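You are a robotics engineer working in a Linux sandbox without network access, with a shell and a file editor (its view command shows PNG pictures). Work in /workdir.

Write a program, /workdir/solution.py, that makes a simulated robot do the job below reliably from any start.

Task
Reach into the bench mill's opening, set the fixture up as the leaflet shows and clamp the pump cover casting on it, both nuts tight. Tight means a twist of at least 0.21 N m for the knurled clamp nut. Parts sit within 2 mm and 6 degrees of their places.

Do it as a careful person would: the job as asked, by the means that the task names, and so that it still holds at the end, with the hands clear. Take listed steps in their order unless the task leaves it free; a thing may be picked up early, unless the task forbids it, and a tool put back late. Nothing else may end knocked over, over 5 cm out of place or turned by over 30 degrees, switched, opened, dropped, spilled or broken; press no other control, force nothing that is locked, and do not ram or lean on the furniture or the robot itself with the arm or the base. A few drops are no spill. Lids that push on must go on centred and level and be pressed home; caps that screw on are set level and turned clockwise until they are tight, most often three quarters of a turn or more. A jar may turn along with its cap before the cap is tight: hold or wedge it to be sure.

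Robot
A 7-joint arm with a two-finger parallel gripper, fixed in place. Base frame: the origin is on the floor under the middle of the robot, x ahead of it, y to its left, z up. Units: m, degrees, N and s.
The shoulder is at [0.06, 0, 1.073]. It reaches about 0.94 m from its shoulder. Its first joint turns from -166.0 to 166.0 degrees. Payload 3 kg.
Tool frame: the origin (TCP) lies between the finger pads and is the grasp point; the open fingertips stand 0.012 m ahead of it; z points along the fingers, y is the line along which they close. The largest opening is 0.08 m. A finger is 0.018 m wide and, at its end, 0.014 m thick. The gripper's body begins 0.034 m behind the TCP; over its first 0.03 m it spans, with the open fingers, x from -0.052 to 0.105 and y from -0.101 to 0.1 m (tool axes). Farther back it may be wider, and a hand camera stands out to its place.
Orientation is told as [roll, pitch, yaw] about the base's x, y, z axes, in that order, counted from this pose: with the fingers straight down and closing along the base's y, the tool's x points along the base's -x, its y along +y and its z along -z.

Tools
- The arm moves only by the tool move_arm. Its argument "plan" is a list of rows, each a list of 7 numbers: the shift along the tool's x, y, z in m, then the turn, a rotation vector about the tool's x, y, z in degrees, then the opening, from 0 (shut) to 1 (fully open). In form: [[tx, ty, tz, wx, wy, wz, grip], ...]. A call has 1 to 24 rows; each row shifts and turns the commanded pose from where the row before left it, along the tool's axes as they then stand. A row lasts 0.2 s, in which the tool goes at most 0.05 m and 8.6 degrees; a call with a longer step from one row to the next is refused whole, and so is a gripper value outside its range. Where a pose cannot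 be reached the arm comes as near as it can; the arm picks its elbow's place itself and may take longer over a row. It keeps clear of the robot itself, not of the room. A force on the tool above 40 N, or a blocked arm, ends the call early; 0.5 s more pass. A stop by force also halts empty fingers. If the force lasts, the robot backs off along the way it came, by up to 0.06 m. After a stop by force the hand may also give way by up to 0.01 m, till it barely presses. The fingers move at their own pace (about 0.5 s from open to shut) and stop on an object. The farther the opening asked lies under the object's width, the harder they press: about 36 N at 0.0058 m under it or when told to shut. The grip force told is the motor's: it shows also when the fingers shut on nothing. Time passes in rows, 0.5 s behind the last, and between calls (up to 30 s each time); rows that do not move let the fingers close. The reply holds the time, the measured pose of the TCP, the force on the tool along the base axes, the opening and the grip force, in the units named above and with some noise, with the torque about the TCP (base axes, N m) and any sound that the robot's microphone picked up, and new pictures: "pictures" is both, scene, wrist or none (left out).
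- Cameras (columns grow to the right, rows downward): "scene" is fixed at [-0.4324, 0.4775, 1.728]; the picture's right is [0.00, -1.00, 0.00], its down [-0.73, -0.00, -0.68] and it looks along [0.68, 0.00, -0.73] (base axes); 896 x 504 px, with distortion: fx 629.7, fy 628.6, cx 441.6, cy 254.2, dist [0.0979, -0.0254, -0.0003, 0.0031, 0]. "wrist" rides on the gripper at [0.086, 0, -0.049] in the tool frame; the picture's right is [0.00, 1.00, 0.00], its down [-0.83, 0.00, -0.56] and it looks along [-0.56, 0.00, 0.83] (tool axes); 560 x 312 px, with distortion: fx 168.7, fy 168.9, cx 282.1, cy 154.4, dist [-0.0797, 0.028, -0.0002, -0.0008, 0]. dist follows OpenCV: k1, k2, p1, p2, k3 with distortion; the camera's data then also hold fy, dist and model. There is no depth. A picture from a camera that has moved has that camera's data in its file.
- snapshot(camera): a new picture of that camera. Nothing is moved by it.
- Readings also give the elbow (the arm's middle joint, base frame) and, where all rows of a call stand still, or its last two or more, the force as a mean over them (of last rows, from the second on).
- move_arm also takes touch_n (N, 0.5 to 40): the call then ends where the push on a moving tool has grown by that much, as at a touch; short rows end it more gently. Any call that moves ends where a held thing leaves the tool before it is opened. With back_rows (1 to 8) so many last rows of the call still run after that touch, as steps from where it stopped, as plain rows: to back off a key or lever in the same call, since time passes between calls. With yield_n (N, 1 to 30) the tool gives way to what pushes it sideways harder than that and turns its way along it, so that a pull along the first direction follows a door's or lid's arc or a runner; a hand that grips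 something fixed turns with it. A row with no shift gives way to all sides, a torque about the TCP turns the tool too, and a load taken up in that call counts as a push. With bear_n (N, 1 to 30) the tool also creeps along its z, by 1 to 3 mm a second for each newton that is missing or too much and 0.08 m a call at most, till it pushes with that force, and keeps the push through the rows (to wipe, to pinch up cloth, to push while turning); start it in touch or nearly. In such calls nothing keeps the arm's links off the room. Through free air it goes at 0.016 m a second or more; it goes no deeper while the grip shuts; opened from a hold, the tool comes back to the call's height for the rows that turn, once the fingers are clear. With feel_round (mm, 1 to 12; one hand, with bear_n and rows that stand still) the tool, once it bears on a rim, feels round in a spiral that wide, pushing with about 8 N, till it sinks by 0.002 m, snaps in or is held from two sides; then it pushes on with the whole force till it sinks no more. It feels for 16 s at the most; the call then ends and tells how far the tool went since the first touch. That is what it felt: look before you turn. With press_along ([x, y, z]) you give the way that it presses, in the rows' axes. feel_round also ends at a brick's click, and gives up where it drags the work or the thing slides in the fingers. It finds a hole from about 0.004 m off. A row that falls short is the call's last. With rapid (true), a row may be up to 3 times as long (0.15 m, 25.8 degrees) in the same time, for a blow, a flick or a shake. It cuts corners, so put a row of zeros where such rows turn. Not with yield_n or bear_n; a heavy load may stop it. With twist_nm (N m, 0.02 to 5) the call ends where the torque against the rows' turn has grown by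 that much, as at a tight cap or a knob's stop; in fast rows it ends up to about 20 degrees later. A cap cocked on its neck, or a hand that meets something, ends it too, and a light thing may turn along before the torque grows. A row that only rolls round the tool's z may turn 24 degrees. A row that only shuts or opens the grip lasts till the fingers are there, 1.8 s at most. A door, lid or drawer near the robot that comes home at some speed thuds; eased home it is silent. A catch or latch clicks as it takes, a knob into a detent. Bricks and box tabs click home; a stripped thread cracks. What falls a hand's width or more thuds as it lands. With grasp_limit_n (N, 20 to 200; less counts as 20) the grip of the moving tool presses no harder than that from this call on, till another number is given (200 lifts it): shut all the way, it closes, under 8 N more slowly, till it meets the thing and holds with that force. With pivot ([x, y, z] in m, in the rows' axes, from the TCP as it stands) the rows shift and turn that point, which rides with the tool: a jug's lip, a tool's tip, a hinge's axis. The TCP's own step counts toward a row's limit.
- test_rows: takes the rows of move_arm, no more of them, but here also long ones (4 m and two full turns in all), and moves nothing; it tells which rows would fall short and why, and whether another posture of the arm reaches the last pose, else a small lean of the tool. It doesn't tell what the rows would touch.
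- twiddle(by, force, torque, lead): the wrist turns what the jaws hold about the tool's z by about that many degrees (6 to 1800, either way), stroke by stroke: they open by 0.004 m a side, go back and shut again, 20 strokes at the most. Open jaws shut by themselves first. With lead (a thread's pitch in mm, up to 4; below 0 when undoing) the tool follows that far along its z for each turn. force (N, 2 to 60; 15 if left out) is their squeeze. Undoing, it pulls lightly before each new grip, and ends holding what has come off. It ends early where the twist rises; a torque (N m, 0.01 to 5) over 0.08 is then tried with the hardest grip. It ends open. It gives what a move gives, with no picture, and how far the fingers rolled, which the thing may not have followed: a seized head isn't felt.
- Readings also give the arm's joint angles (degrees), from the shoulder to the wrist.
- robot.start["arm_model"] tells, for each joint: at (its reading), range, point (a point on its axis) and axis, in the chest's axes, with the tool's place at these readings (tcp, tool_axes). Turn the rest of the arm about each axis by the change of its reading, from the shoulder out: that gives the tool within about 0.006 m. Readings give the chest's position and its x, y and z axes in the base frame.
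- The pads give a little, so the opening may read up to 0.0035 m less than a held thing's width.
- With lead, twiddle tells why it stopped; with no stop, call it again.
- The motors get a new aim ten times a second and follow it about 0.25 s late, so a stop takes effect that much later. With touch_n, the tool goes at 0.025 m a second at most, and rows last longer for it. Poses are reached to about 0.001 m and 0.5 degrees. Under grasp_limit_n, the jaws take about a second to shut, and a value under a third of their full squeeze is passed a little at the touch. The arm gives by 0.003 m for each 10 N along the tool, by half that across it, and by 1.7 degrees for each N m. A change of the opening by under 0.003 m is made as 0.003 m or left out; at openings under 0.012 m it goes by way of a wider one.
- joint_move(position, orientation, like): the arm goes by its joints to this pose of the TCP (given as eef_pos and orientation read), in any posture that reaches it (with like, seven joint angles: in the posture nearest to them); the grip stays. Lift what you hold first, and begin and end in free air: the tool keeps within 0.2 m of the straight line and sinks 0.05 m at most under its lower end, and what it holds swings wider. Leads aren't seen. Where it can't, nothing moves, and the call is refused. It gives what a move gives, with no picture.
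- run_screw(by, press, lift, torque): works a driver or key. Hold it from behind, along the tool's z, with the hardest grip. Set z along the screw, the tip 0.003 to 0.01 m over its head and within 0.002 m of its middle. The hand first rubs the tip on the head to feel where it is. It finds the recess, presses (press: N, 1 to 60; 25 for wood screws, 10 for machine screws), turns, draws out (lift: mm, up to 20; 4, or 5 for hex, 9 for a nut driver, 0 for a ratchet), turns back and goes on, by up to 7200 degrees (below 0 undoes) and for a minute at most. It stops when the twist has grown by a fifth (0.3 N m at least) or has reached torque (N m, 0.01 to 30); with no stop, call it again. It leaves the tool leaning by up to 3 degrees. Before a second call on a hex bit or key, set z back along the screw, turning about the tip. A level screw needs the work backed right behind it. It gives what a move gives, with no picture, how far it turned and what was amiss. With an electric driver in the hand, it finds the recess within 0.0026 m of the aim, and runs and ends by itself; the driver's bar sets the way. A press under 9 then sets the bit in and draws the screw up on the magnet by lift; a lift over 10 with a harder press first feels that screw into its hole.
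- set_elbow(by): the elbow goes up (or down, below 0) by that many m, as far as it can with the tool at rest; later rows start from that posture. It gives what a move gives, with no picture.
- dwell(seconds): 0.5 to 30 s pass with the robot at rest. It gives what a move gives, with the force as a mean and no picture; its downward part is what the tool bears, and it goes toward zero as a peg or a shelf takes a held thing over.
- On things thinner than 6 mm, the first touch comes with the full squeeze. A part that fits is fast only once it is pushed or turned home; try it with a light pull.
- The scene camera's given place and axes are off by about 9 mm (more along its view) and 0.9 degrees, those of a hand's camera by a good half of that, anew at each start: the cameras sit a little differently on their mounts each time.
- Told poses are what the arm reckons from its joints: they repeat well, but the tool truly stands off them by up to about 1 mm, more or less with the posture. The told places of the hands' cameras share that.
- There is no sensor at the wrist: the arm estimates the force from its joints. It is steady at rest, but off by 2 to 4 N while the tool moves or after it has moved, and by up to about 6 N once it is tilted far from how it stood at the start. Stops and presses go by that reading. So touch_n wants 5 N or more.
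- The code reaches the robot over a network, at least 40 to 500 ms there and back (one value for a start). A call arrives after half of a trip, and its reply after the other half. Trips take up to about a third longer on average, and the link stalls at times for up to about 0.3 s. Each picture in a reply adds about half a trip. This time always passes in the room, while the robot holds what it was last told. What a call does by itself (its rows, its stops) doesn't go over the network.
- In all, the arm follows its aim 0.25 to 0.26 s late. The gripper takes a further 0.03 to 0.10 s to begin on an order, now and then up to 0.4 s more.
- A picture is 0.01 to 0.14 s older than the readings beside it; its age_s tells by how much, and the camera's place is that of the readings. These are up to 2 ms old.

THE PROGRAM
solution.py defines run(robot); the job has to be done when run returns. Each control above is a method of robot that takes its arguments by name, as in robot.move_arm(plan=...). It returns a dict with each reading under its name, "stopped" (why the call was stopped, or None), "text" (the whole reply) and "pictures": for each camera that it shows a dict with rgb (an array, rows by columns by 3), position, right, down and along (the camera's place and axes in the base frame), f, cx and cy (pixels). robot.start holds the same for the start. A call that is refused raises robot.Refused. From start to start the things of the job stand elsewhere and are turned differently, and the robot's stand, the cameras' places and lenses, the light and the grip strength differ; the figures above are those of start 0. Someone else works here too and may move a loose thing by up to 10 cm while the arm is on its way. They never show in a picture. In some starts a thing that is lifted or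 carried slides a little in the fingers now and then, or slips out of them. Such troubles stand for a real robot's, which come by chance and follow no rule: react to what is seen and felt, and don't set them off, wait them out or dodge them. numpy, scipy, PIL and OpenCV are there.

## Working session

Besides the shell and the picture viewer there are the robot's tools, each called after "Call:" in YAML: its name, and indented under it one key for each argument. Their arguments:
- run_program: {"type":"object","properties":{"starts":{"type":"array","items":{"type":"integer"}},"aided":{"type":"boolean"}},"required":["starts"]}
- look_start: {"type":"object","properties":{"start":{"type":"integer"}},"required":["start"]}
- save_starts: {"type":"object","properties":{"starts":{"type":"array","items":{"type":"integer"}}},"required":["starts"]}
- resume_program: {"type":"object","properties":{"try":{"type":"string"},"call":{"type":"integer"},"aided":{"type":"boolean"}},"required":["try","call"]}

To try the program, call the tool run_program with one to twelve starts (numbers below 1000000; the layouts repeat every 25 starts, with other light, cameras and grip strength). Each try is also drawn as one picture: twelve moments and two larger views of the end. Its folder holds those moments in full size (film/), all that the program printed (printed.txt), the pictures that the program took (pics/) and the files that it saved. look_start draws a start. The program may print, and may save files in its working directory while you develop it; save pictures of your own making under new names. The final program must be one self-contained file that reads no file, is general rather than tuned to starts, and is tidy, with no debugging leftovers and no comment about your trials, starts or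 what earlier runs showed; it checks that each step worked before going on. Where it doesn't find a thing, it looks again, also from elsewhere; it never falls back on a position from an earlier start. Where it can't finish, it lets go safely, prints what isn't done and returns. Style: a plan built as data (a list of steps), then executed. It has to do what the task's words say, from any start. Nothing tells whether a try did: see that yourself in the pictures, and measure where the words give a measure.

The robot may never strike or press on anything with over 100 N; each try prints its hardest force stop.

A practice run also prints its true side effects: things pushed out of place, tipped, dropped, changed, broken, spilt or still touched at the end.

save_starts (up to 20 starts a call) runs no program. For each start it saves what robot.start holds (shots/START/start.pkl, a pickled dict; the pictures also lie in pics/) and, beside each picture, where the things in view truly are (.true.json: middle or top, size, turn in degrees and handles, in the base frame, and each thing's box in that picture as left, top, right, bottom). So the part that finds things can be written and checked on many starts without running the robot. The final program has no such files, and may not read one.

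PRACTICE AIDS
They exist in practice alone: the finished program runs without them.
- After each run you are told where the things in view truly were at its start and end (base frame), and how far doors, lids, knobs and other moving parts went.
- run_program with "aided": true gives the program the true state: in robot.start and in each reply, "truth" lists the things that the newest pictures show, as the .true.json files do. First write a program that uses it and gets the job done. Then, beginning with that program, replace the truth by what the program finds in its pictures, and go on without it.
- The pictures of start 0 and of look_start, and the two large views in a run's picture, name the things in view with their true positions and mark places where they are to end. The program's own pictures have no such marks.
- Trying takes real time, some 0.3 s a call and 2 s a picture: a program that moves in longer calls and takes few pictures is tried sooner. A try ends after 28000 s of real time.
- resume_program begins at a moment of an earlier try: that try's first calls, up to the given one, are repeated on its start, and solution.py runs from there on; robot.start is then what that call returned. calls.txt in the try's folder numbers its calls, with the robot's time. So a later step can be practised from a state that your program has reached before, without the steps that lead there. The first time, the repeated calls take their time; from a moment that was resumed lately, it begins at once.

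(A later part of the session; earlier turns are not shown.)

View /workdir/v/a.png

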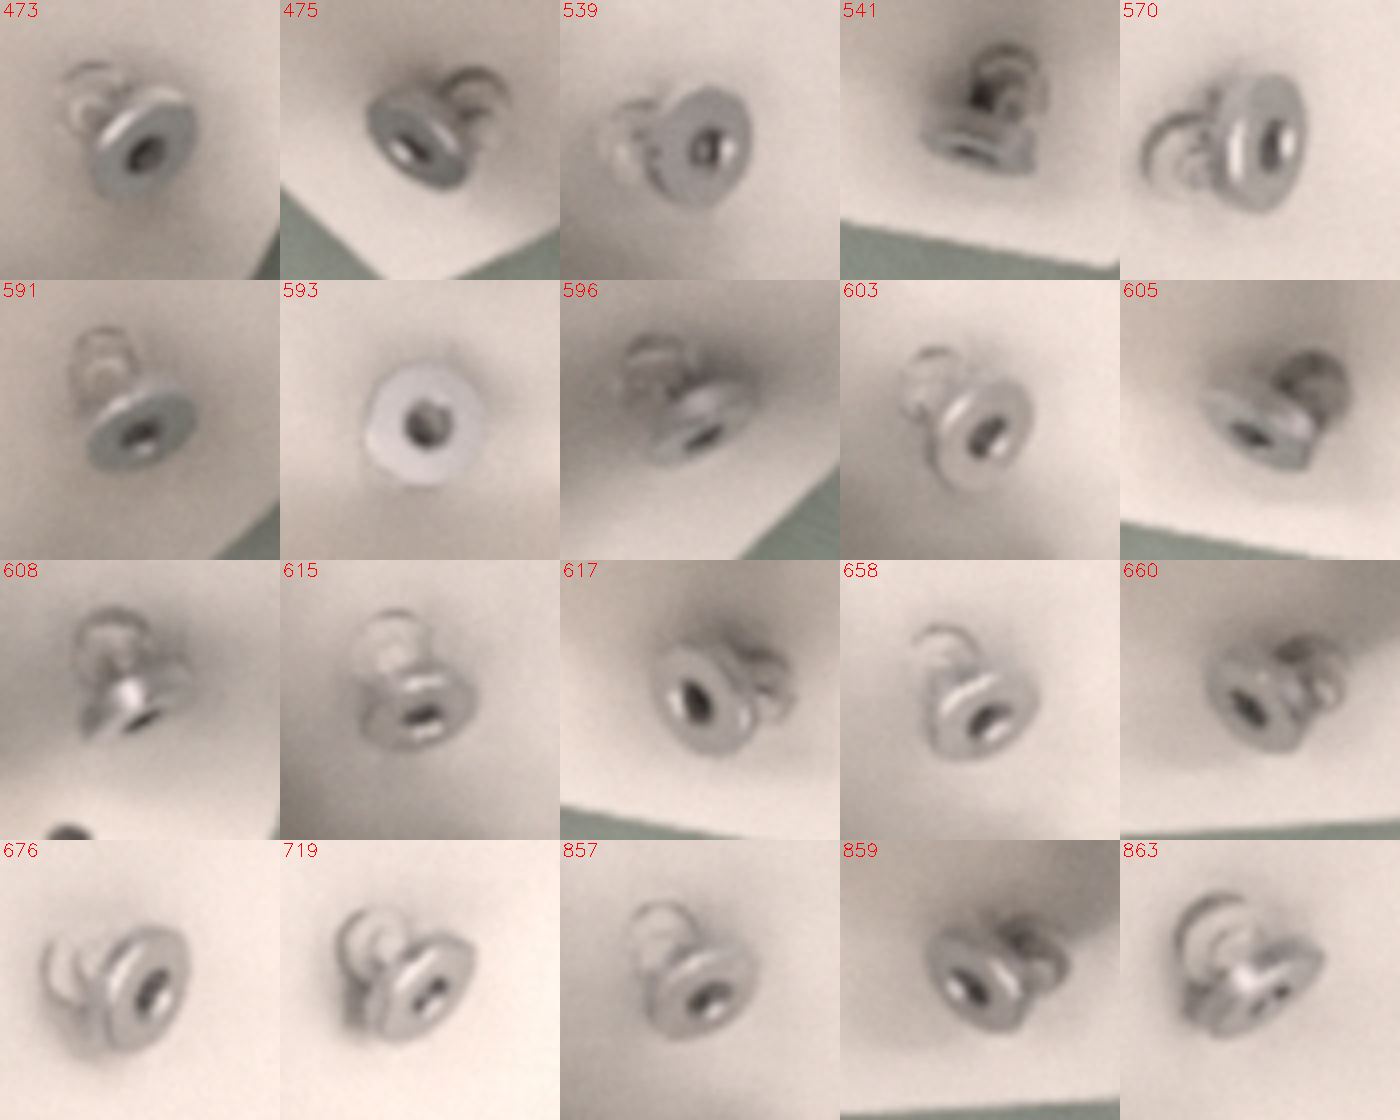

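```bash
cd /workdir/dev; wc -l src/*.py; cat build.py; ls /workdir; ls /workdir/runs 2>/dev/null | tail -5
```

```text
    19 src/a_head.py
    32 src/b_model.py
   110 src/c_geom.py
    89 src/d_arm.py
   179 src/e_world.py
   207 src/f_camera.py
   131 src/g_shapes.py
   330 src/g_vision.py
   268 src/h_hand.py
   102 src/i_stock.py
   244 src/j_grasp.py
   125 src/j_shove.py
   210 src/k_work.py
   199 src/l_job.py
  2245 total
import glob,sys
src=''.join(open(f).read() for f in sorted(glob.glob('/workdir/dev/src/*.py')))
open('/workdir/dev/lib.py','w').write(src)
out=src+''.join('\n'+open(f).read() for f in sys.argv[1:])
open('/workdir/solution.py','w').write(out.rstrip('\n')+'\n')
dev
pics
runs
shots
solution.py
start0
v
031_start156
031_start157
031_start158
031_start159
031_start160
```

```bash
cd /workdir/dev; cat src/a_head.py src/b_model.py src/c_geom.py src/d_arm.py src/e_world.py
```

```text
"""Sets up the pump cover fixture in the bench mill and clamps the casting on it.

All poses are 4 x 4 matrices in the station frame: its origin is on the floor under
the point midway between the fixture's studs, x points into the mill, y to the left.
A part's own frame has its origin in the middle of its foot and z along its axis.
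"""
import re
from contextlib import suppress
from dataclasses import dataclass, field
from functools import cached_property, lru_cache, partial
from itertools import product

import cv2
import numpy as np
from scipy import ndimage
from scipy.optimize import least_squares
from scipy.spatial import ConvexHull, cKDTree
from scipy.spatial.transform import Rotation

# ---------------------------------------------------------------- the station

BENCH_Z, BOARD_Z, TRAY_Z, PLATE_Z, STUD_TOP = 0.730, 0.745, 0.760, 0.835, 0.8895
BENCH_FRONT, BENCH_RIGHT = -0.257, -0.43
MILL_SIDE, WALL = 0.205, 0.010
# The chip tray, its lip, the saddle, the way cover, the table and the fixture plate:
# the span in x, half the width and the span in z of each.
MILL_BLOCKS = [((-0.157, 0.5), MILL_SIDE, (BENCH_Z, TRAY_Z)),
               ((-0.157, -0.150), MILL_SIDE, (TRAY_Z, 0.790)),
               ((-0.1025, 0.0875), 0.110, (TRAY_Z, 0.785)),
               ((0.0775, 0.5), 0.075, (TRAY_Z, 0.805)),
               ((-0.0925, 0.0775), 0.171, (0.785, 0.815)),
               ((-0.076, 0.060), 0.146, (0.815, PLATE_Z))]
WALL_PROFILE = [(-0.155, 0.73), (-0.155, 0.804), (0.085, 0.861), (0.14, 0.97), (0.17, 1.2), (0.17, 1.6)]
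# The leaflet's stand: the nearest that its lower right corner gets, its heading, and its face.
LEAFLET_CORNER, LEAFLET_HEADING = (0.165, 0.230, BENCH_Z), 14
LEAFLET_FACE = np.array([(0, 0, 0), (0.150, 0, 0.260), (0.150, 0.42, 0.260), (0, 0.42, 0)])
PAD_HOLES = [(0.0, 0.051), (0.0, -0.051), (-0.045, 0.0)]
PIN_HOLES = [(-0.036, 0.036), (-0.036, -0.036)]
POST_HOLES = [(0.0, 0.116), (0.0, -0.116)]
STUDS = [(0.0, 0.086), (0.0, -0.086)]
RINGS = np.array([(x, y, PLATE_Z + 0.0007) for x, y in PAD_HOLES + PIN_HOLES + POST_HOLES])
SPIGOT_LENGTH = 0.010
RING_RADII = (0.0053, 0.011)
WASHER_PEGS = [(-0.0856, 0.03, 0.023), (-0.0856, -0.03, 0.023)]

# ---------------------------------------------------------------- the robot

STRAIGHT_ELBOW = 28.0
FULL_OPENING, SHUT = 0.08, 0.003
FINGERTIP = 0.012

# ---------------------------------------------------------------- geometry

X, Y, Z = np.eye(3)
FINGERS_DOWN = np.diag([-1.0, 1.0, -1.0, 1.0])
SQUARE = np.array([(1, 1), (1, -1), (-1, -1), (-1, 1)])


class Trouble(Exception):
    """A step went wrong in a way that a fresh look may mend."""


class Lost(Trouble):
    """A part is not where it was believed to be, or has not been found at all."""

    def __init__(self, message, part=None):
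        super().__init__(message)
        self.part = part


class GiveUp(Exception):
    """The job cannot be finished."""


def unit(v):
    v = np.asarray(v, float)
    return v / np.maximum(np.linalg.norm(v, axis=-1, keepdims=True), 1e-12)


def shift(x, y=None, z=None):
    pose = np.eye(4)
    pose[:3, 3] = x if y is None else (x, y, z)
    return pose


def turn(axis, degrees):
    return twist(np.radians(degrees) * unit(axis))


def twist(rotvec):
    pose = np.eye(4)
    pose[:3, :3] = cv2.Rodrigues(np.asarray(rotvec, float))[0]
    return pose


def inverse(pose):
    out = np.eye(4)
    out[:3, :3] = pose[:3, :3].T
    out[:3, 3] = -pose[:3, :3].T @ pose[:3, 3]
    return out


def apply(pose, points):
    return np.asarray(points, float) @ pose[:3, :3].T + pose[:3, 3]


def rotvec_of(pose):
    return Rotation.from_matrix(pose[:3, :3]).as_rotvec()


def angle_between(a, b):
    return float(np.degrees(np.arccos(np.clip(unit(a) @ unit(b), -1, 1))))


def lean_of(pose):
    """How far a part's axis leans from upright, in degrees."""
    return angle_between(pose[:3, 2], Z)


def heading_of(v):
    return float(np.degrees(np.arctan2(v[1], v[0])))


def gap_between(a, b):
    """Distance and angle from one pose to another."""
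    step = inverse(a) @ b
    return np.linalg.norm(step[:3, 3]), np.degrees(np.linalg.norm(rotvec_of(step)))


def between(a, b, count):
    """Poses on the straight way from a (left out) to b."""
    spin = rotvec_of(inverse(a) @ b)
    return [shift((b[:3, 3] - a[:3, 3]) * k / count) @ a @ twist(spin * k / count)
            for k in range(1, count + 1)]


def hand_at(point, yaw=0.0, pitch=0.0):
    """Fingers down at a point; a positive pitch raises the hand camera's side."""
    return shift(point) @ turn(Z, yaw) @ turn(Y, pitch) @ FINGERS_DOWN


def circle(radius, z=0.0, count=24, centre=(0.0, 0.0)):
    a = np.arange(count) * 2 * np.pi / count
    return np.c_[centre[0] + radius * np.cos(a), centre[1] + radius * np.sin(a),
                 np.full(count, z)]


def along_path(corners, step, closed=False):
    """Points at most a step apart along a polyline."""
    corners = np.asarray(corners, float)
    ends = np.roll(corners, -1, 0) if closed else corners[1:]
    runs = [np.linspace(a, b, int(np.linalg.norm(b - a) / step) + 1, endpoint=False)
            for a, b in zip(corners, ends)]
    return np.vstack(runs + ([] if closed else [corners[-1:]]))


def box_distance(points, centre, half):
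    d = np.abs(points - centre) - half
    return np.sqrt((np.maximum(d, 0) ** 2).sum(-1)) + np.minimum(d.max(-1), 0)


# ---------------------------------------------------------------- the arm's model

class Arm:
    """Kinematics and a model of spheres for the links, from the robot's arm model."""

    def __init__(self, start):
        model = start["arm_model"]
        self.chest = shift(start["chest position"])
        self.chest[:3, :3] = np.array(start["chest axes"]).T
        self.zero = np.array(model["at"], float)
        self.low, self.high = np.array(model["range"], float).T
        self.points = np.array(model["point"], float)
        self.axes = unit(model["axis"])
        self.tool = shift(model["tcp"])
        self.tool[:3, :3] = Rotation.from_matrix(np.array(model["tool_axes"]).T).as_matrix()
        self.base = np.eye(4)
        elbow, wrist, across = self.points[3], self.points[5], self.axes[5]
        spheres = [(3, elbow, 0.1), (4, wrist, 0.058), (4, wrist + 0.07 * across, 0.06)]
        spheres += [(3, elbow + (wrist - elbow) * k, 0.09) for k in (0.2, 0.4)]
        spheres += [(4, elbow + (wrist - elbow) * k + 0.05 * across, 0.065) for k in (0.6, 0.8)]
        spheres += [(5, apply(self.tool, [0, 0, -z]), 0.05) for z in (0.15, 0.18, 0.21, 0.24)]
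        self.sphere_links, self.sphere_centres, self.radii = map(np.array, zip(*spheres))

    @property
    def shoulder(self):
        return apply(self.base @ self.chest, self.points[0])

    def links(self, joints):
        """For each posture, how each link has moved from the model's readings."""
        angles = np.radians(np.atleast_2d(joints) - self.zero)
        out = np.zeros((len(angles), 7, 4, 4))
        chain = self.base @ self.chest
        for j, (axis, point) in enumerate(zip(self.axes, self.points)):
            cross = np.cross(np.eye(3), axis)
            a = angles[:, j, None, None]
            step = np.tile(np.eye(4), (len(angles), 1, 1))
            step[:, :3, :3] += np.sin(a) * cross + (1 - np.cos(a)) * cross @ cross
            step[:, :3, 3] = point - step[:, :3, :3] @ point
            out[:, j] = chain = chain @ step
        return out

    def tools(self, joints):
        return self.links(joints)[:, 6] @ self.tool

    def spheres(self, joints):
        links = self.links(joints)[:, self.sphere_links]
        return np.einsum("nsij,sj->nsi", links[..., :3, :3], self.sphere_centres) + links[..., :3, 3]

    def first_guess(self, poses):
        local = inverse(self.base @ self.chest) @ poses
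        flange = local[:, :3, 3] - 0.15 * local[:, :3, 2] - self.points[0]
        swing = np.arctan2(flange[:, 1], flange[:, 0])
        yaw = np.arctan2(-local[:, 0, 1], local[:, 1, 1])
        x, y, z = local[:, :3, 2].T
        outward, across = x * np.cos(swing) + y * np.sin(swing), y * np.cos(swing) - x * np.sin(swing)
        roll = np.arctan2(across, np.maximum(-0.766 * outward - 0.643 * z, 0.2))
        middle = (self.low[6] + self.high[6]) / 2
        guess = np.tile([0.0, 20, 0, 120, 0, 45, 0], (len(poses), 1))
        guess[:, 0], guess[:, 4] = np.degrees([swing, roll])
        guess[:, 6] = (np.degrees(swing - yaw - 0.8 * roll) - middle + 180) % 360 - 180 + middle
        return guess

    def solve(self, poses, rounds=40):
        """Elbow-up joint angles for tool poses, and each one's room to its joint limits."""
        poses = np.asarray(poses).reshape(-1, 4, 4)
        joints = self.first_guess(poses)
        weight = np.array([1, 1, 1, 0.3, 0.3, 0.3])
        for k in range(rounds + 1):
            links = self.links(joints)
            tool = links[:, 6] @ self.tool
            spin = Rotation.from_matrix(poses[:, :3, :3] @ tool[:, :3, :3].swapaxes(1, 2))
            error = np.c_[poses[:, :3, 3] - tool[:, :3, 3], spin.as_rotvec()] * weight
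            if k == rounds:
                break
            axes = np.einsum("njab,jb->nja", links[..., :3, :3], self.axes)
            points = np.einsum("njab,jb->nja", links[..., :3, :3], self.points) + links[..., :3, 3]
            jacobian = np.dstack([np.cross(axes, tool[:, None, :3, 3] - points), axes]) * weight
            cramped = joints - np.clip(joints, self.low + 15, self.high - 15)
            wish = -np.radians(joints * [0, 0, 0.5, 0, 0.1, 0, 0] + 3 * cramped) * (k < rounds - 8)
            square = jacobian.swapaxes(1, 2) @ jacobian + 2e-4 * np.eye(6)
            rest = error - np.einsum("nja,nj->na", jacobian, wish)
            step = np.degrees(wish + (jacobian @ np.linalg.solve(square, rest[..., None]))[..., 0])
            step *= np.minimum(1, 15 / (np.abs(step).max(1, keepdims=True) + 1e-9))
            joints = np.clip(joints + step, self.low, self.high)
        room = np.minimum(joints - self.low, self.high - joints)
        room[:, 3] = np.minimum(room[:, 3], joints[:, 3] - STRAIGHT_ELBOW)
        return joints, np.where(np.linalg.norm(error, axis=1) < 0.001, room.min(1), -1.0)


# ---------------------------------------------------------------- what is in the way

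def hull_planes(corners):
    """Rows (normal, offset) of a convex solid, negative inside."""
    return np.unique(ConvexHull(corners).equations.round(7), axis=0)


class Solids:
    """Convex solids, each given by its planes."""

    def __init__(self, solids):
        self.each = list(solids)
        self.planes = np.vstack(self.each).astype(np.float32)
        self.firsts = np.cumsum([0] + [len(planes) for planes in self.each[:-1]])

    def heights(self, points):
        return self.planes[:, :3] @ np.float32(points).reshape(-1, 3).T + self.planes[:, 3:]

    def largest(self, values):
        return np.array([v.max(0) for v in np.split(values, self.firsts[1:])])

    def distance(self, points):
        """From points to the nearest solid; negative inside."""
        flat = np.reshape(points, (-1, 3))
        batches = np.array_split(flat, len(flat) // 5000 + 1)
        return np.hstack([self.largest(self.heights(b)).min(0) for b in batches]).reshape(np.shape(points)[:-1])

    def hide(self, eye, points):
        """For each point, whether the straight line to it from the eye cuts a solid."""
        near, far = self.heights(eye) + 0.0002, self.heights(points) + 0.0002
        crossing = near / np.where(near == far, 1e-9, near - far)
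        enters = np.where(near > 0, np.where(far < 0, crossing, 2), 0)
        leaves = np.where((near <= 0) & (far > 0), crossing, 1)
        return (self.largest(enters) < -self.largest(-leaves)).any(0)


def moved_planes(planes, pose):
    return planes @ inverse(pose)


def box_corners(xs, ys, zs):
    return np.array([(x, y, z) for x in xs for y in ys for z in zs])


def box_edges(centre, half, step):
    corners = box_corners((-1, 1), (-1, 1), (-1, 1))
    pairs = [(a, b) for a in corners for b in corners if (b - a).sum() == 2 == abs(b - a).sum()]
    return np.vstack([along_path([centre + a * half, centre + b * half], step) for a, b in pairs])


def hand_boxes(opening):
    """The gripper as boxes (pose, half sizes) in the tool frame; the finger pads come first."""
    g = opening / 2
    spans = [((-0.009, 0.009), (s * g, s * (g + 0.0145)), (-0.007, FINGERTIP)) for s in (1, -1)]
    spans += [((-0.0105, 0.0105), (s * (g + a), s * (g + b)), zs) for s in (1, -1) for a, b, zs in
              [(0.009, 0.021, (-0.015, -0.006)), (0.012, 0.0265, (-0.036, -0.015))]]
    spans += [((-0.021, 0.021), (-0.101, 0.101), (-0.055, -0.034)),
              ((-0.027, 0.027), (-0.104, 0.104), (-0.080, -0.055)),
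              ((-0.032, 0.032), (-0.104, 0.104), (-0.115, -0.080)),
              ((-0.053, -0.020), (-0.018, 0.018), (-0.093, -0.0435)),
              ((-0.042, 0.042), (-0.090, 0.090), (-0.155, -0.115)),
              ((0.030, 0.075), (-0.007, 0.007), (-0.112, -0.080))]
    boxes = [(shift(np.mean(s, 1)), np.abs(np.diff(s)[:, 0]) / 2) for s in spans]
    return boxes + [(shift(0.099, 0, -0.074) @ turn(Y, -34), np.array([0.0135, 0.016, 0.016]))]


@lru_cache(maxsize=None)
def hand_points(opening):
    return np.unique(np.vstack([apply(pose, box_edges(0, half, 0.03))
                                for pose, half in hand_boxes(opening)]).round(5), axis=0)


class World:
    """The furniture as convex solids, the boards, and the parts as last seen.

    Mirages are matches of parts that turned out not to be there when the fingers closed.
    Snags are tool poses that the hand could not get to.
    """

    def __init__(self):
        self.boards = []
        self.leaflets = [shift(LEAFLET_CORNER) @ turn(Z, LEAFLET_HEADING)]
        self.parts = []
        self.mirages = []
        self.snags = []
        self.surveys = 0
        solids = [box_corners((BENCH_FRONT - 0.04, 0.6), (-1.5, 0.9), (0.6, BENCH_Z)),
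                  box_corners((0.5, 0.6), (-1.5, 1.5), (0.0, 2.0)),
                  box_corners((0.185, 0.5), (-0.41, -0.235), (BENCH_Z, 0.765))]
        self.fixed = [hull_planes(corners) for corners in solids + self.mill_solids()]
        rims = [along_path([(x, s * y, z) for x, z in WALL_PROFILE[:5]], 0.006)
                for s in (1, -1) for y in (MILL_SIDE, MILL_SIDE - WALL)]
        rims += [along_path([(xs[0], y, zs[1]), (xs[0], -y, zs[1]), (xs[1], -y, zs[1]), (xs[1], y, zs[1])],
                            0.006, closed=True) for xs, y, zs in MILL_BLOCKS if xs[1] < 0.1]
        rims += [circle(0.004, z, 6, xy) for xy in STUDS for z in np.arange(STUD_TOP, PLATE_Z, -0.006)]
        self.rims = np.vstack(rims)
        self.rebuild()

    @staticmethod
    def mill_solids():
        sides = (-MILL_SIDE, MILL_SIDE)
        solids = [box_corners(xs, (-y, y), zs) for xs, y, zs in MILL_BLOCKS]
        solids.append(box_corners((0.17, 0.5), sides, (0.93, 1.6)))
        solids += [np.vstack([circle(0.004, z, 6, xy) for z in (PLATE_Z, STUD_TOP)]) for xy in STUDS]
        for s in (1, -1):
            for edge in (WALL_PROFILE[:3], WALL_PROFILE[2:5]):
                outline = edge + [(0.5, edge[-1][1]), (0.5, BENCH_Z), (edge[0][0], BENCH_Z)]
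                solids.append(np.array([(x, s * y, z) for x, z in outline
                                        for y in (MILL_SIDE, MILL_SIDE - WALL)]))
        return solids

    def rebuild(self):
        """Takes in the present poses of the boards and the leaflet."""
        faces = [apply(pose, LEAFLET_FACE - (0.004, 0.002, 0)) for pose in self.leaflets]
        stands = [hull_planes(np.vstack([face, face[[0, 3]] + 2 * (face[1] - face[0]) * (1, 1, 0)]))
                  for face in faces]
        self.solids = Solids(self.fixed + stands + [board.planes()[0] for board in self.boards])
        self.pegs = [apply(board.pose, peg) for board in self.boards if board.shape is LEFT_BOARD
                     for peg in WASHER_PEGS]
        self.sockets = [np.r_[xy, PLATE_Z] for xy in PAD_HOLES + PIN_HOLES + POST_HOLES]
        self.sockets += [hole for board in self.boards for hole in apply(board.pose, board.shape.holes[:, :3])]
        self.edges = np.vstack([self.rims] + [board.points() for board in self.boards]
                               + [peg + circle(0.004, 0.004, 6) for peg in self.pegs]
                               + [along_path(face[:2], 0.006) for face in faces])

    def distance(self, points):
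        return self.solids.distance(points)

    def floor_under(self, points):
        """Height of the level surface under each point."""
        x, y = np.moveaxis(np.asarray(points)[..., :2], -1, 0)
        z = np.full(x.shape, BENCH_Z)
        for board in self.boards:
            z[board.distance(np.stack([x, y, np.full(x.shape, BOARD_Z - 0.005)], -1)) < 0] = BOARD_Z
        for xs, half_width, (_, height) in MILL_BLOCKS:
            z[(x > xs[0]) & (x < xs[1]) & (np.abs(y) < half_width)] = height
        return z

    def sockets_near(self, point, radius):
        return [mouth for mouth in self.sockets if np.linalg.norm((mouth - point)[:2]) < radius]

    def cloud(self, without=()):
        return np.vstack([self.edges] + [p.points() for p in self.parts if p not in without])

    def hand_room(self, poses, opening, without=(), reach=0.03):
        """For each tool pose, the gripper's distance from everything, capped at reach."""
        poses = np.asarray(poses).reshape(-1, 4, 4)
        own = hand_points(round(opening, 3))
        room = self.distance(own @ poses[:, :3, :3].swapaxes(1, 2) + poses[:, None, :3, 3]).min(1)
        room = np.minimum(room, reach)
        cloud = self.cloud(without)
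        for k in np.flatnonzero(room > 0):
            room[k] = min(room[k], hand_distance(apply(inverse(poses[k]), cloud), opening, reach))
        return room

    def part_room(self, part, poses, without=()):
        """For each pose of a part, its distance from the furniture and the other parts."""
        poses = np.asarray(poses).reshape(-1, 4, 4)
        points = part.shape.points @ poses[:, :3, :3].swapaxes(1, 2) + poses[:, None, :3, 3]
        others = cKDTree(self.cloud((part, *without))).query(points, distance_upper_bound=0.05)[0]
        return np.minimum(self.distance(points), others - 0.002).min(1)


@lru_cache(maxsize=None)
def stacked_hand_boxes(opening):
    poses, halves = zip(*hand_boxes(opening))
    return np.array([inverse(p) for p in poses]), np.array(halves)[:, None]


def hand_distance(points, opening, reach):
    """Least distance from points in the tool frame to the gripper."""
    near = points[box_distance(points, (0.034, 0, -0.072), (0.088, 0.104, 0.084)) < reach]
    if not len(near):
        return reach
    frames, halves = stacked_hand_boxes(round(opening, 3))
    local = near @ frames[:, :3, :3].swapaxes(1, 2) + frames[:, None, :3, 3]
    return min(reach, box_distance(local, 0, halves).min())
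```

```bash
cd /workdir/dev; cat src/f_camera.py src/g_shapes.py
```

```text
# ---------------------------------------------------------------- pictures and the fixture plate

def read(image, pixels, quality=cv2.INTER_LINEAR):
    pixels = np.float32(pixels)
    return cv2.remap(image, pixels[..., 0], pixels[..., 1], quality)


def ramp(values, zero, one):
    return np.float32(np.clip((values - zero) / (one - zero), 0, 1))


class View:
    """A picture and its camera, whose pose follows the rig's calibration."""

    def __init__(self, picture, rig, on_hand=True):
        self.rgb = np.asarray(picture["rgb"], np.float32)
        self.size = np.array(self.rgb.shape[1::-1])
        self.focal = np.array([picture["f"], picture.get("fy", picture["f"])])
        self.centre = np.array([picture["cx"], picture["cy"]])
        self.dist = np.array(picture.get("dist", np.zeros(5)), float)
        axes = np.array([picture["right"], picture["down"], picture["along"]]).T
        self.told = shift(picture["position"])
        self.told[:3, :3] = Rotation.from_matrix(axes).as_matrix()
        self.rig, self.on_hand = rig, on_hand
        self.opening = FULL_OPENING

    @property
    def pose(self):
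        return self.rig.base @ self.told @ (self.rig.camera_error if self.on_hand else np.eye(4))

    @property
    def eye(self):
        return self.pose[:3, 3]

    @property
    def tool(self):
        return self.rig.base @ self.told @ inverse(self.rig.told_mount)

    def project(self, points, pose=None):
        pose = self.pose if pose is None else pose
        local = (np.asarray(points, float) - pose[:3, 3]) @ pose[:3, :3]
        flat = local[..., :2] / np.maximum(local[..., 2:], 1e-4)
        x, y = flat[..., 0], flat[..., 1]
        k1, k2, p1, p2 = self.dist[:4]
        r2 = np.minimum(x * x + y * y, 6.0 if self.on_hand else 1.5)
        radial = 1 + k1 * r2 + k2 * r2 * r2
        bent = np.stack([x * radial + 2 * p1 * x * y + p2 * (r2 + 2 * x * x),
                         y * radial + 2 * p2 * x * y + p1 * (r2 + 2 * y * y)], -1)
        return bent * self.focal + self.centre

    def rays(self, pixels):
        matrix = np.diag([*self.focal, 1.0])
        matrix[:2, 2] = self.centre
        flat = cv2.undistortPointsIter(np.asarray(pixels, float).reshape(-1, 1, 2), matrix,
                                       self.dist, None, None, (3, 40, 1e-8))[:, 0]
        return unit(np.c_[flat, np.ones(len(flat))] @ self.pose[:3, :3].T)

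    def on_level(self, pixels, z):
        rays = self.rays(pixels)
        return self.eye + rays * ((z - self.eye[2]) / np.minimum(rays[:, 2:], -1e-6))

    def sample(self, image, points, quality=cv2.INTER_LINEAR):
        return read(image, self.project(points), quality)

    def frames(self, points, border=4):
        """Whether points fall within the picture."""
        pixels = self.project(points)
        ahead = unit(points - self.eye) @ self.pose[:3, 2] > 0.4
        return ahead & ((pixels > border) & (pixels < self.size - border)).all(-1)

    @cached_property
    def hand(self):
        """The planes of the gripper's boxes, grown a little, as they stood for this picture."""
        return [moved_planes(np.c_[np.vstack([np.eye(3), -np.eye(3)]), -np.tile(half + grown, 2)],
                             self.tool @ pose)
                for (pose, half), grown in zip(hand_boxes(self.opening), [0.001] * 2 + [0.003] * 6)]

    @cached_property
    def slopes(self):
        """Colour gradients along columns and rows, in units of what stands out of the grain."""
        smooth = cv2.GaussianBlur(np.sqrt(self.rgb + 10), (0, 0), 0.6)
        slopes = np.array([cv2.Scharr(smooth, -1, *order) for order in ((1, 0), (0, 1))])
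        return slopes / (3 * np.median(np.sqrt((slopes ** 2).sum((0, 3)))))

    @cached_property
    def pallor(self):
        """How much less green than red and blue each pixel is; steel is paler than the bench."""
        return np.log(cv2.GaussianBlur(self.rgb, (0, 0), 1.2) + 12) @ np.float32([1, -2, 1])

    @cached_property
    def inks(self):
        """For each colour of part, how well every pixel fits it, from 0 to 1."""
        colour = np.log(cv2.GaussianBlur(self.rgb, (0, 0), 0.8) + 12) - self.rig.bench_colour
        red, blue = colour[..., 0] - colour[..., 1], colour[..., 2] - colour[..., 1]
        light = colour.mean(2)
        neutral = ramp(blue, 0.03, 0.08) * ramp(red, 0.35, 0.2)
        brass, paint = ramp(blue, -0.15, -0.4), ramp(red, 0.4, 0.7)
        return {"brass": brass, "red": paint,
                "black": np.maximum(neutral * ramp(light, 0.2, -0.3), ramp(light, -1.0, -1.4)),
                "grey": neutral * ramp(light, -1.2, -0.7),
                "white": ramp(red, 0.03, 0.06) * ramp(blue, -0.02, 0.01) * ramp(light, -0.3, 0.1),
                "steel": self.glints() * (1 - cv2.dilate(np.maximum(brass, paint), np.ones((9, 9))))}

    def glints(self):
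        """Bare steel has no colour: it shows as small things with corners and highlights."""
        x, y = self.slopes
        xx, xy, yy = (cv2.GaussianBlur(p.sum(2), (0, 0), 2.5) for p in (x * x, x * y, y * y))
        corners = ramp(np.sqrt(np.maximum((xx + yy) / 2 - 1.1 * np.hypot((xx - yy) / 2, xy), 0)), 0.25, 1)
        ground = np.float32(cv2.medianBlur(np.uint8(self.rgb), 25))
        odd = cv2.GaussianBlur(np.sqrt(self.rgb + 10), (0, 0), 0.8) - np.sqrt(ground + 10)
        odd = np.maximum(ramp(odd.mean(2), 0.2, 1.2), ramp(np.linalg.norm(odd, axis=2), 0.4, 2) / 2)
        pale = self.pallor - cv2.morphologyEx(cv2.blur(self.pallor, (3, 3)), cv2.MORPH_OPEN, np.ones((17, 17)))
        return (corners + 2 * odd * cv2.dilate(corners, np.ones((7, 7))) + 2 * ramp(pale, 0.05, 0.12)) / 4


@dataclass
class Rig:
    """Where the robot's base stands in the station, and how the hand camera truly sits."""
    told_mount: np.ndarray
    base: np.ndarray = field(default_factory=lambda: np.eye(4))
    camera_error: np.ndarray = field(default_factory=lambda: np.eye(4))
    bench_colour: np.ndarray = None

    @property
    def mount(self):
        return self.told_mount @ self.camera_error


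def level_grid(xs, ys, z):
    x, y = np.meshgrid(xs, ys, indexing="ij")
    return np.stack([x, y, np.full_like(x, z)], -1)


def find_plate(view, step=0.002):
    """How many of the plate's seven painted rings match at best, and the plate's pose."""
    grid = level_grid(np.arange(-1.0, 1.1, step), np.arange(-1.0, 1.0, step), PLATE_Z)
    grid[..., :2] += view.rig.base[:2, 3]
    image = np.log(view.sample(view.rgb, grid) + 25)
    radius = np.hypot(*np.meshgrid(*[np.arange(-8, 9) * step] * 2))
    paint, around = (radius > 0.0055) & (radius < 0.0105), (radius > 0.0125) & (radius < 0.0165)
    kernel = np.float32(paint / paint.sum() - around / around.sum())
    red, green, blue = cv2.split(cv2.filter2D(image, -1, kernel))
    rings = [np.minimum(red, (red + green) / 2 - blue), np.minimum(np.minimum(red, green), blue),
             np.minimum(red, red - green)]
    rings = [cv2.dilate(np.clip(r / 0.35, -0.3, 1), np.ones((3, 3))) for r in rings]
    maps = [rings[0]] * 3 + [rings[1]] * 2 + [rings[2]] * 2
    seeds = np.argwhere((rings[0] > 0.5) & (red > 0.1))
    best = 0.0, np.eye(4)
    for yaw in np.arange(-180, 180, 1.5) if len(seeds) else ():
        offsets = np.round(apply(turn(Z, yaw), RINGS)[:, :2] / step).astype(int)
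        for first in offsets[:3]:
            cells = np.clip(seeds[:, None] + offsets - first, 0, np.array(grid.shape[:2]) - 1)
            scores = sum(m[cells[:, k, 0], cells[:, k, 1]] for k, m in enumerate(maps))
            if scores.max() > best[0]:
                place = grid[0, 0, :2] + (seeds[scores.argmax()] - first) * step
                best = scores.max(), shift(*place, 0) @ turn(Z, yaw)
    return best


def peak(scores):
    """The best cell of a score map to a fraction of a cell, or None on the map's border."""
    i, j = np.unravel_index(scores.argmax(), scores.shape)
    if not (0 < i < scores.shape[0] - 1 and 0 < j < scores.shape[1] - 1):
        return None
    rows = scores[i - 1:i + 2, j], scores[i, j - 1:j + 2]
    return np.array([i, j]) + [(a - c) / min(2 * (a + c - 2 * b), -1e-9) for a, b, c in rows]


def find_ring(view, expected, search, step=0.00025):
    """The middle of the painted ring near a point of the plate, or None."""
    half, spare = int(0.015 / step), int(search / step)
    offsets = np.arange(-half - spare, half + spare + 1) * step
    grid = level_grid(offsets, offsets, 0.0)
    patch = view.sample(np.ascontiguousarray(view.rgb[..., 0]), grid + expected, cv2.INTER_CUBIC)
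    radius = np.linalg.norm(grid[spare:-spare, spare:-spare], axis=-1)
    ring = cv2.GaussianBlur(np.float32((radius > RING_RADII[0]) & (radius < RING_RADII[1])), (0, 0), 2)
    scores = cv2.matchTemplate(patch, ring, cv2.TM_CCOEFF_NORMED)
    cell = peak(scores)
    if cell is None or scores.max() < 0.8:
        return None
    return expected + np.r_[(cell - spare) * step, 0]


def calibrate(rig, views, searches=(0.014, 0.005, 0.002)):
    """Fits the base's place and the camera's mounting to the rings; gives rings used and error."""
    for search in searches:
        found = [(view, ring, find_ring(view, ring, search)) for view in views for ring in RINGS]
        seen = [(view, ring, view.project(at)) for view, ring, at in found if at is not None]
        if len(seen) < 3 * len(views):
            return len(seen), np.inf
        base = rig.base

        def adjust(x):
            rig.base = shift(*x[:2], 0) @ twist(x[2] * Z) @ base
            rig.camera_error = shift(x[3:6]) @ twist(x[6:9])

        def misses(x):
            adjust(x)
            pixels = [view.project(ring) - pixel for view, ring, pixel in seen]
            return np.r_[np.concatenate(pixels), 30 * x[3:6], 15 * x[6:9]]

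        start = np.r_[0, 0, 0, rig.camera_error[:3, 3], rotvec_of(rig.camera_error)]
        fit = least_squares(misses, start, loss="soft_l1", f_scale=0.3, x_scale=0.01)
        adjust(fit.x)
    return len(seen), float(np.median(np.abs(fit.fun)))


# ---------------------------------------------------------------- the parts' shapes

def drum(*profile):
    """A convex solid of revolution through rings given as (radius, height) in mm."""
    return np.vstack([circle(radius / 1000, z / 1000, 32) for radius, z in profile])


def slab(outline, thickness):
    """A convex prism on an outline given in mm."""
    return np.array([(x, y, z) for x, y in outline for z in (0, thickness)]) / 1000


def rib(heading):
    """One of the casting's ribs, which run down from its boss to its flange."""
    corners = [(r, y, z) for r, z in ((20, 8), (20, 23), (43, 9), (43, 8)) for y in (-1.5, 1.5)]
    return apply(turn(Z, heading), np.array(corners) / 1000)


def lump_edges(corners, step):
    """Rows (middle, span, one face's normal, the other's) for short pieces of a solid's edges."""
    hull, rows = ConvexHull(corners), []
    for face, others in enumerate(hull.neighbors):
        for k, other in enumerate(others):
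            normals = hull.equations[[face, other], :3]
            if other > face and normals[0] @ normals[1] < 0.9999:
                a, b = corners[np.delete(hull.simplices[face], k)]
                count = int(np.linalg.norm(b - a) / step) + 1
                rows += [(a + (b - a) * (n + 0.5) / count, (b - a) / count, *normals)
                         for n in range(count)]
    return np.array(rows)


def hole_edges(x, y, z, radius):
    """Rows like those of lump_edges for the mouth of a hole in a level face."""
    rim = circle(radius, z, 20, (x, y))
    normal = np.tile(Z if z else -Z, (20, 1))
    return np.stack([rim, (np.roll(rim, 1, 0) - np.roll(rim, -1, 0)) / 2, normal, normal], 1)


class Shape:
    """A part as convex lumps, of which the first `painted` ones show its colour.

    Grips are the stretches (bottom, top, width) that the fingers may take; holes are
    (x, y, z, radius); both are given in mm.
    """

    def __init__(self, name, colour, lumps, grips=(), holes=(), painted=2, spins=True):
        self.name, self.colour, self.lumps, self.spins = name, colour, lumps, spins
        self.grips = np.array(grips) / 1000
        self.holes = np.reshape(holes, (-1, 4)) / 1000
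        self.corners = np.vstack(lumps)
        self.height = self.corners[:, 2].max()
        self.middle = np.array([0, 0, self.height / 2])
        self.reach = np.linalg.norm(self.corners - self.middle, axis=1).max()
        self.solids = Solids(hull_planes(lump) for lump in lumps)
        self.painted = Solids(self.solids.each[:painted]) if painted else None
        pieces = [lump_edges(lump, max(0.002, self.reach / 20)) for lump in lumps]
        self.edges = np.vstack(pieces + [hole_edges(*hole) for hole in self.holes])
        order = np.arange(len(self.edges))
        self.edge_painted = order < sum(map(len, pieces[:painted]))
        self.edge_sharp = ((self.edges[:, 2] * self.edges[:, 3]).sum(1) < 0.7) | (
            order >= sum(map(len, pieces)))
        cells = np.round(self.edges[:, 0] / 0.004)
        self.points = self.edges[np.unique(cells, axis=0, return_index=True)[1], 0]

    @cached_property
    def skin(self):
        """Points all over the surface: those of a fine grid that lie near it, moved onto it."""
        axes = [np.arange(low, high + 0.001, 0.001) for low, high in zip(self.corners.min(0), self.corners.max(0))]
        grid, points = np.stack(np.meshgrid(*axes), -1).reshape(-1, 3), [self.edges[:, 0]]
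        for planes in self.solids.each:
            near = grid[np.abs(Solids([planes]).distance(grid)) < 0.0005]
            heights = near @ planes[:, :3].T + planes[:, 3]
            points.append(near - heights.max(1)[:, None] * planes[heights.argmax(1), :3])
        return np.vstack(points)


SPIGOT = drum((5, 0), (5, 10))
PAD = Shape("brass rest pad", "brass", [SPIGOT, drum((8, 10), (8, 24))], grips=[(10, 24, 16)])
PIN = Shape("locating pin", "steel",
            [SPIGOT, drum((7, 10), (7, 22)), drum((4.6, 22), (4.6, 37), (3, 41))],
            grips=[(10, 22, 14), (22, 37, 9.3)], painted=0)
POST = Shape("heel post", "red",
             [drum((9, 10), (9, 32)), SPIGOT, drum((3.5, 32), (3.5, 39), (2.5, 41))],
             grips=[(10, 32, 18)], painted=1)
NUT = Shape("knurled clamp nut", "brass", [drum((8.2, 0), (8.2, 7)), drum((15, 7), (15, 19))],
            grips=[(7, 19, 30)], holes=[(0, 0, 0, 4.2), (0, 0, 19, 4.2)])
WASHER = Shape("thick washer", "steel", [drum((11.5, 0), (11.5, 5))],
               grips=[(0, 5, 23)], holes=[(0, 0, 5, 4.5)], painted=0)
CLAMP = Shape("strap clamp", "black",
              [slab([(-41, -12), (30.4, -12), (41, -8.2), (41, 8.2), (30.4, 12), (-41, 12)], 12)],
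              grips=[(0, 12, 24)], holes=[(-29, 0, 0, 4), (-29, 0, 12, 4)], spins=False)
CASTING = Shape("pump cover casting", "grey",
                [slab([(-16.3, -64), (-42.5, -44.2), (-50.6, 0), (-42.7, 44), (-20.8, 62.1),
                       (19.4, 64), (35.1, 50.4), (46.2, 12.7), (39.5, -39.1), (20.8, -64.2)], 8),
                 drum((21, 8), (21, 30)), rib(30), rib(-30), rib(180)],
                grips=[(15, 30, 42)], spins=False,
                holes=[(-28.5, 36, 8, 5.1), (-28.5, -36, 8, 5.1), (0, 0, 30, 12.8)])
LEFT_BOARD = Shape("parts board", "white", [slab(SQUARE * (125, 75), 15)], spins=False,
                   holes=[(x, y, 15, 5.3) for x, y in [(-25, 28), (-25, -28), (30, 28), (30, -28),
                                                       (85, 0), (85, 48), (85, -48)]])
RIGHT_BOARD = Shape("parts board", "white", [slab(SQUARE * (75, 75), 15)], spins=False)
LEAFLET = Shape("leaflet", "white", [np.vstack([LEAFLET_FACE, LEAFLET_FACE + 0.002 * X])], spins=False)
END_FOR_END = shift(0, 0, 0.042) @ turn(X, 180)
SPIGOTED = (PAD, PIN, POST)
KIT = {CASTING: 1, CLAMP: 2, NUT: 2, POST: 2, PAD: 3, WASHER: 2, PIN: 2}


@dataclass(eq=False)
class Part:
    shape: Shape
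    pose: np.ndarray
    score: float = 0.0
    level: bool = False
    fitted: bool = False
    suspicions: set = field(default_factory=set)

    @property
    def middle(self):
        return apply(self.pose, self.shape.middle)

    def points(self):
        return apply(self.pose, self.shape.points)

    def distance(self, points):
        return self.shape.solids.distance(apply(inverse(self.pose), points))

    def planes(self):
        return [moved_planes(planes, self.pose) for planes in self.shape.solids.each]
```

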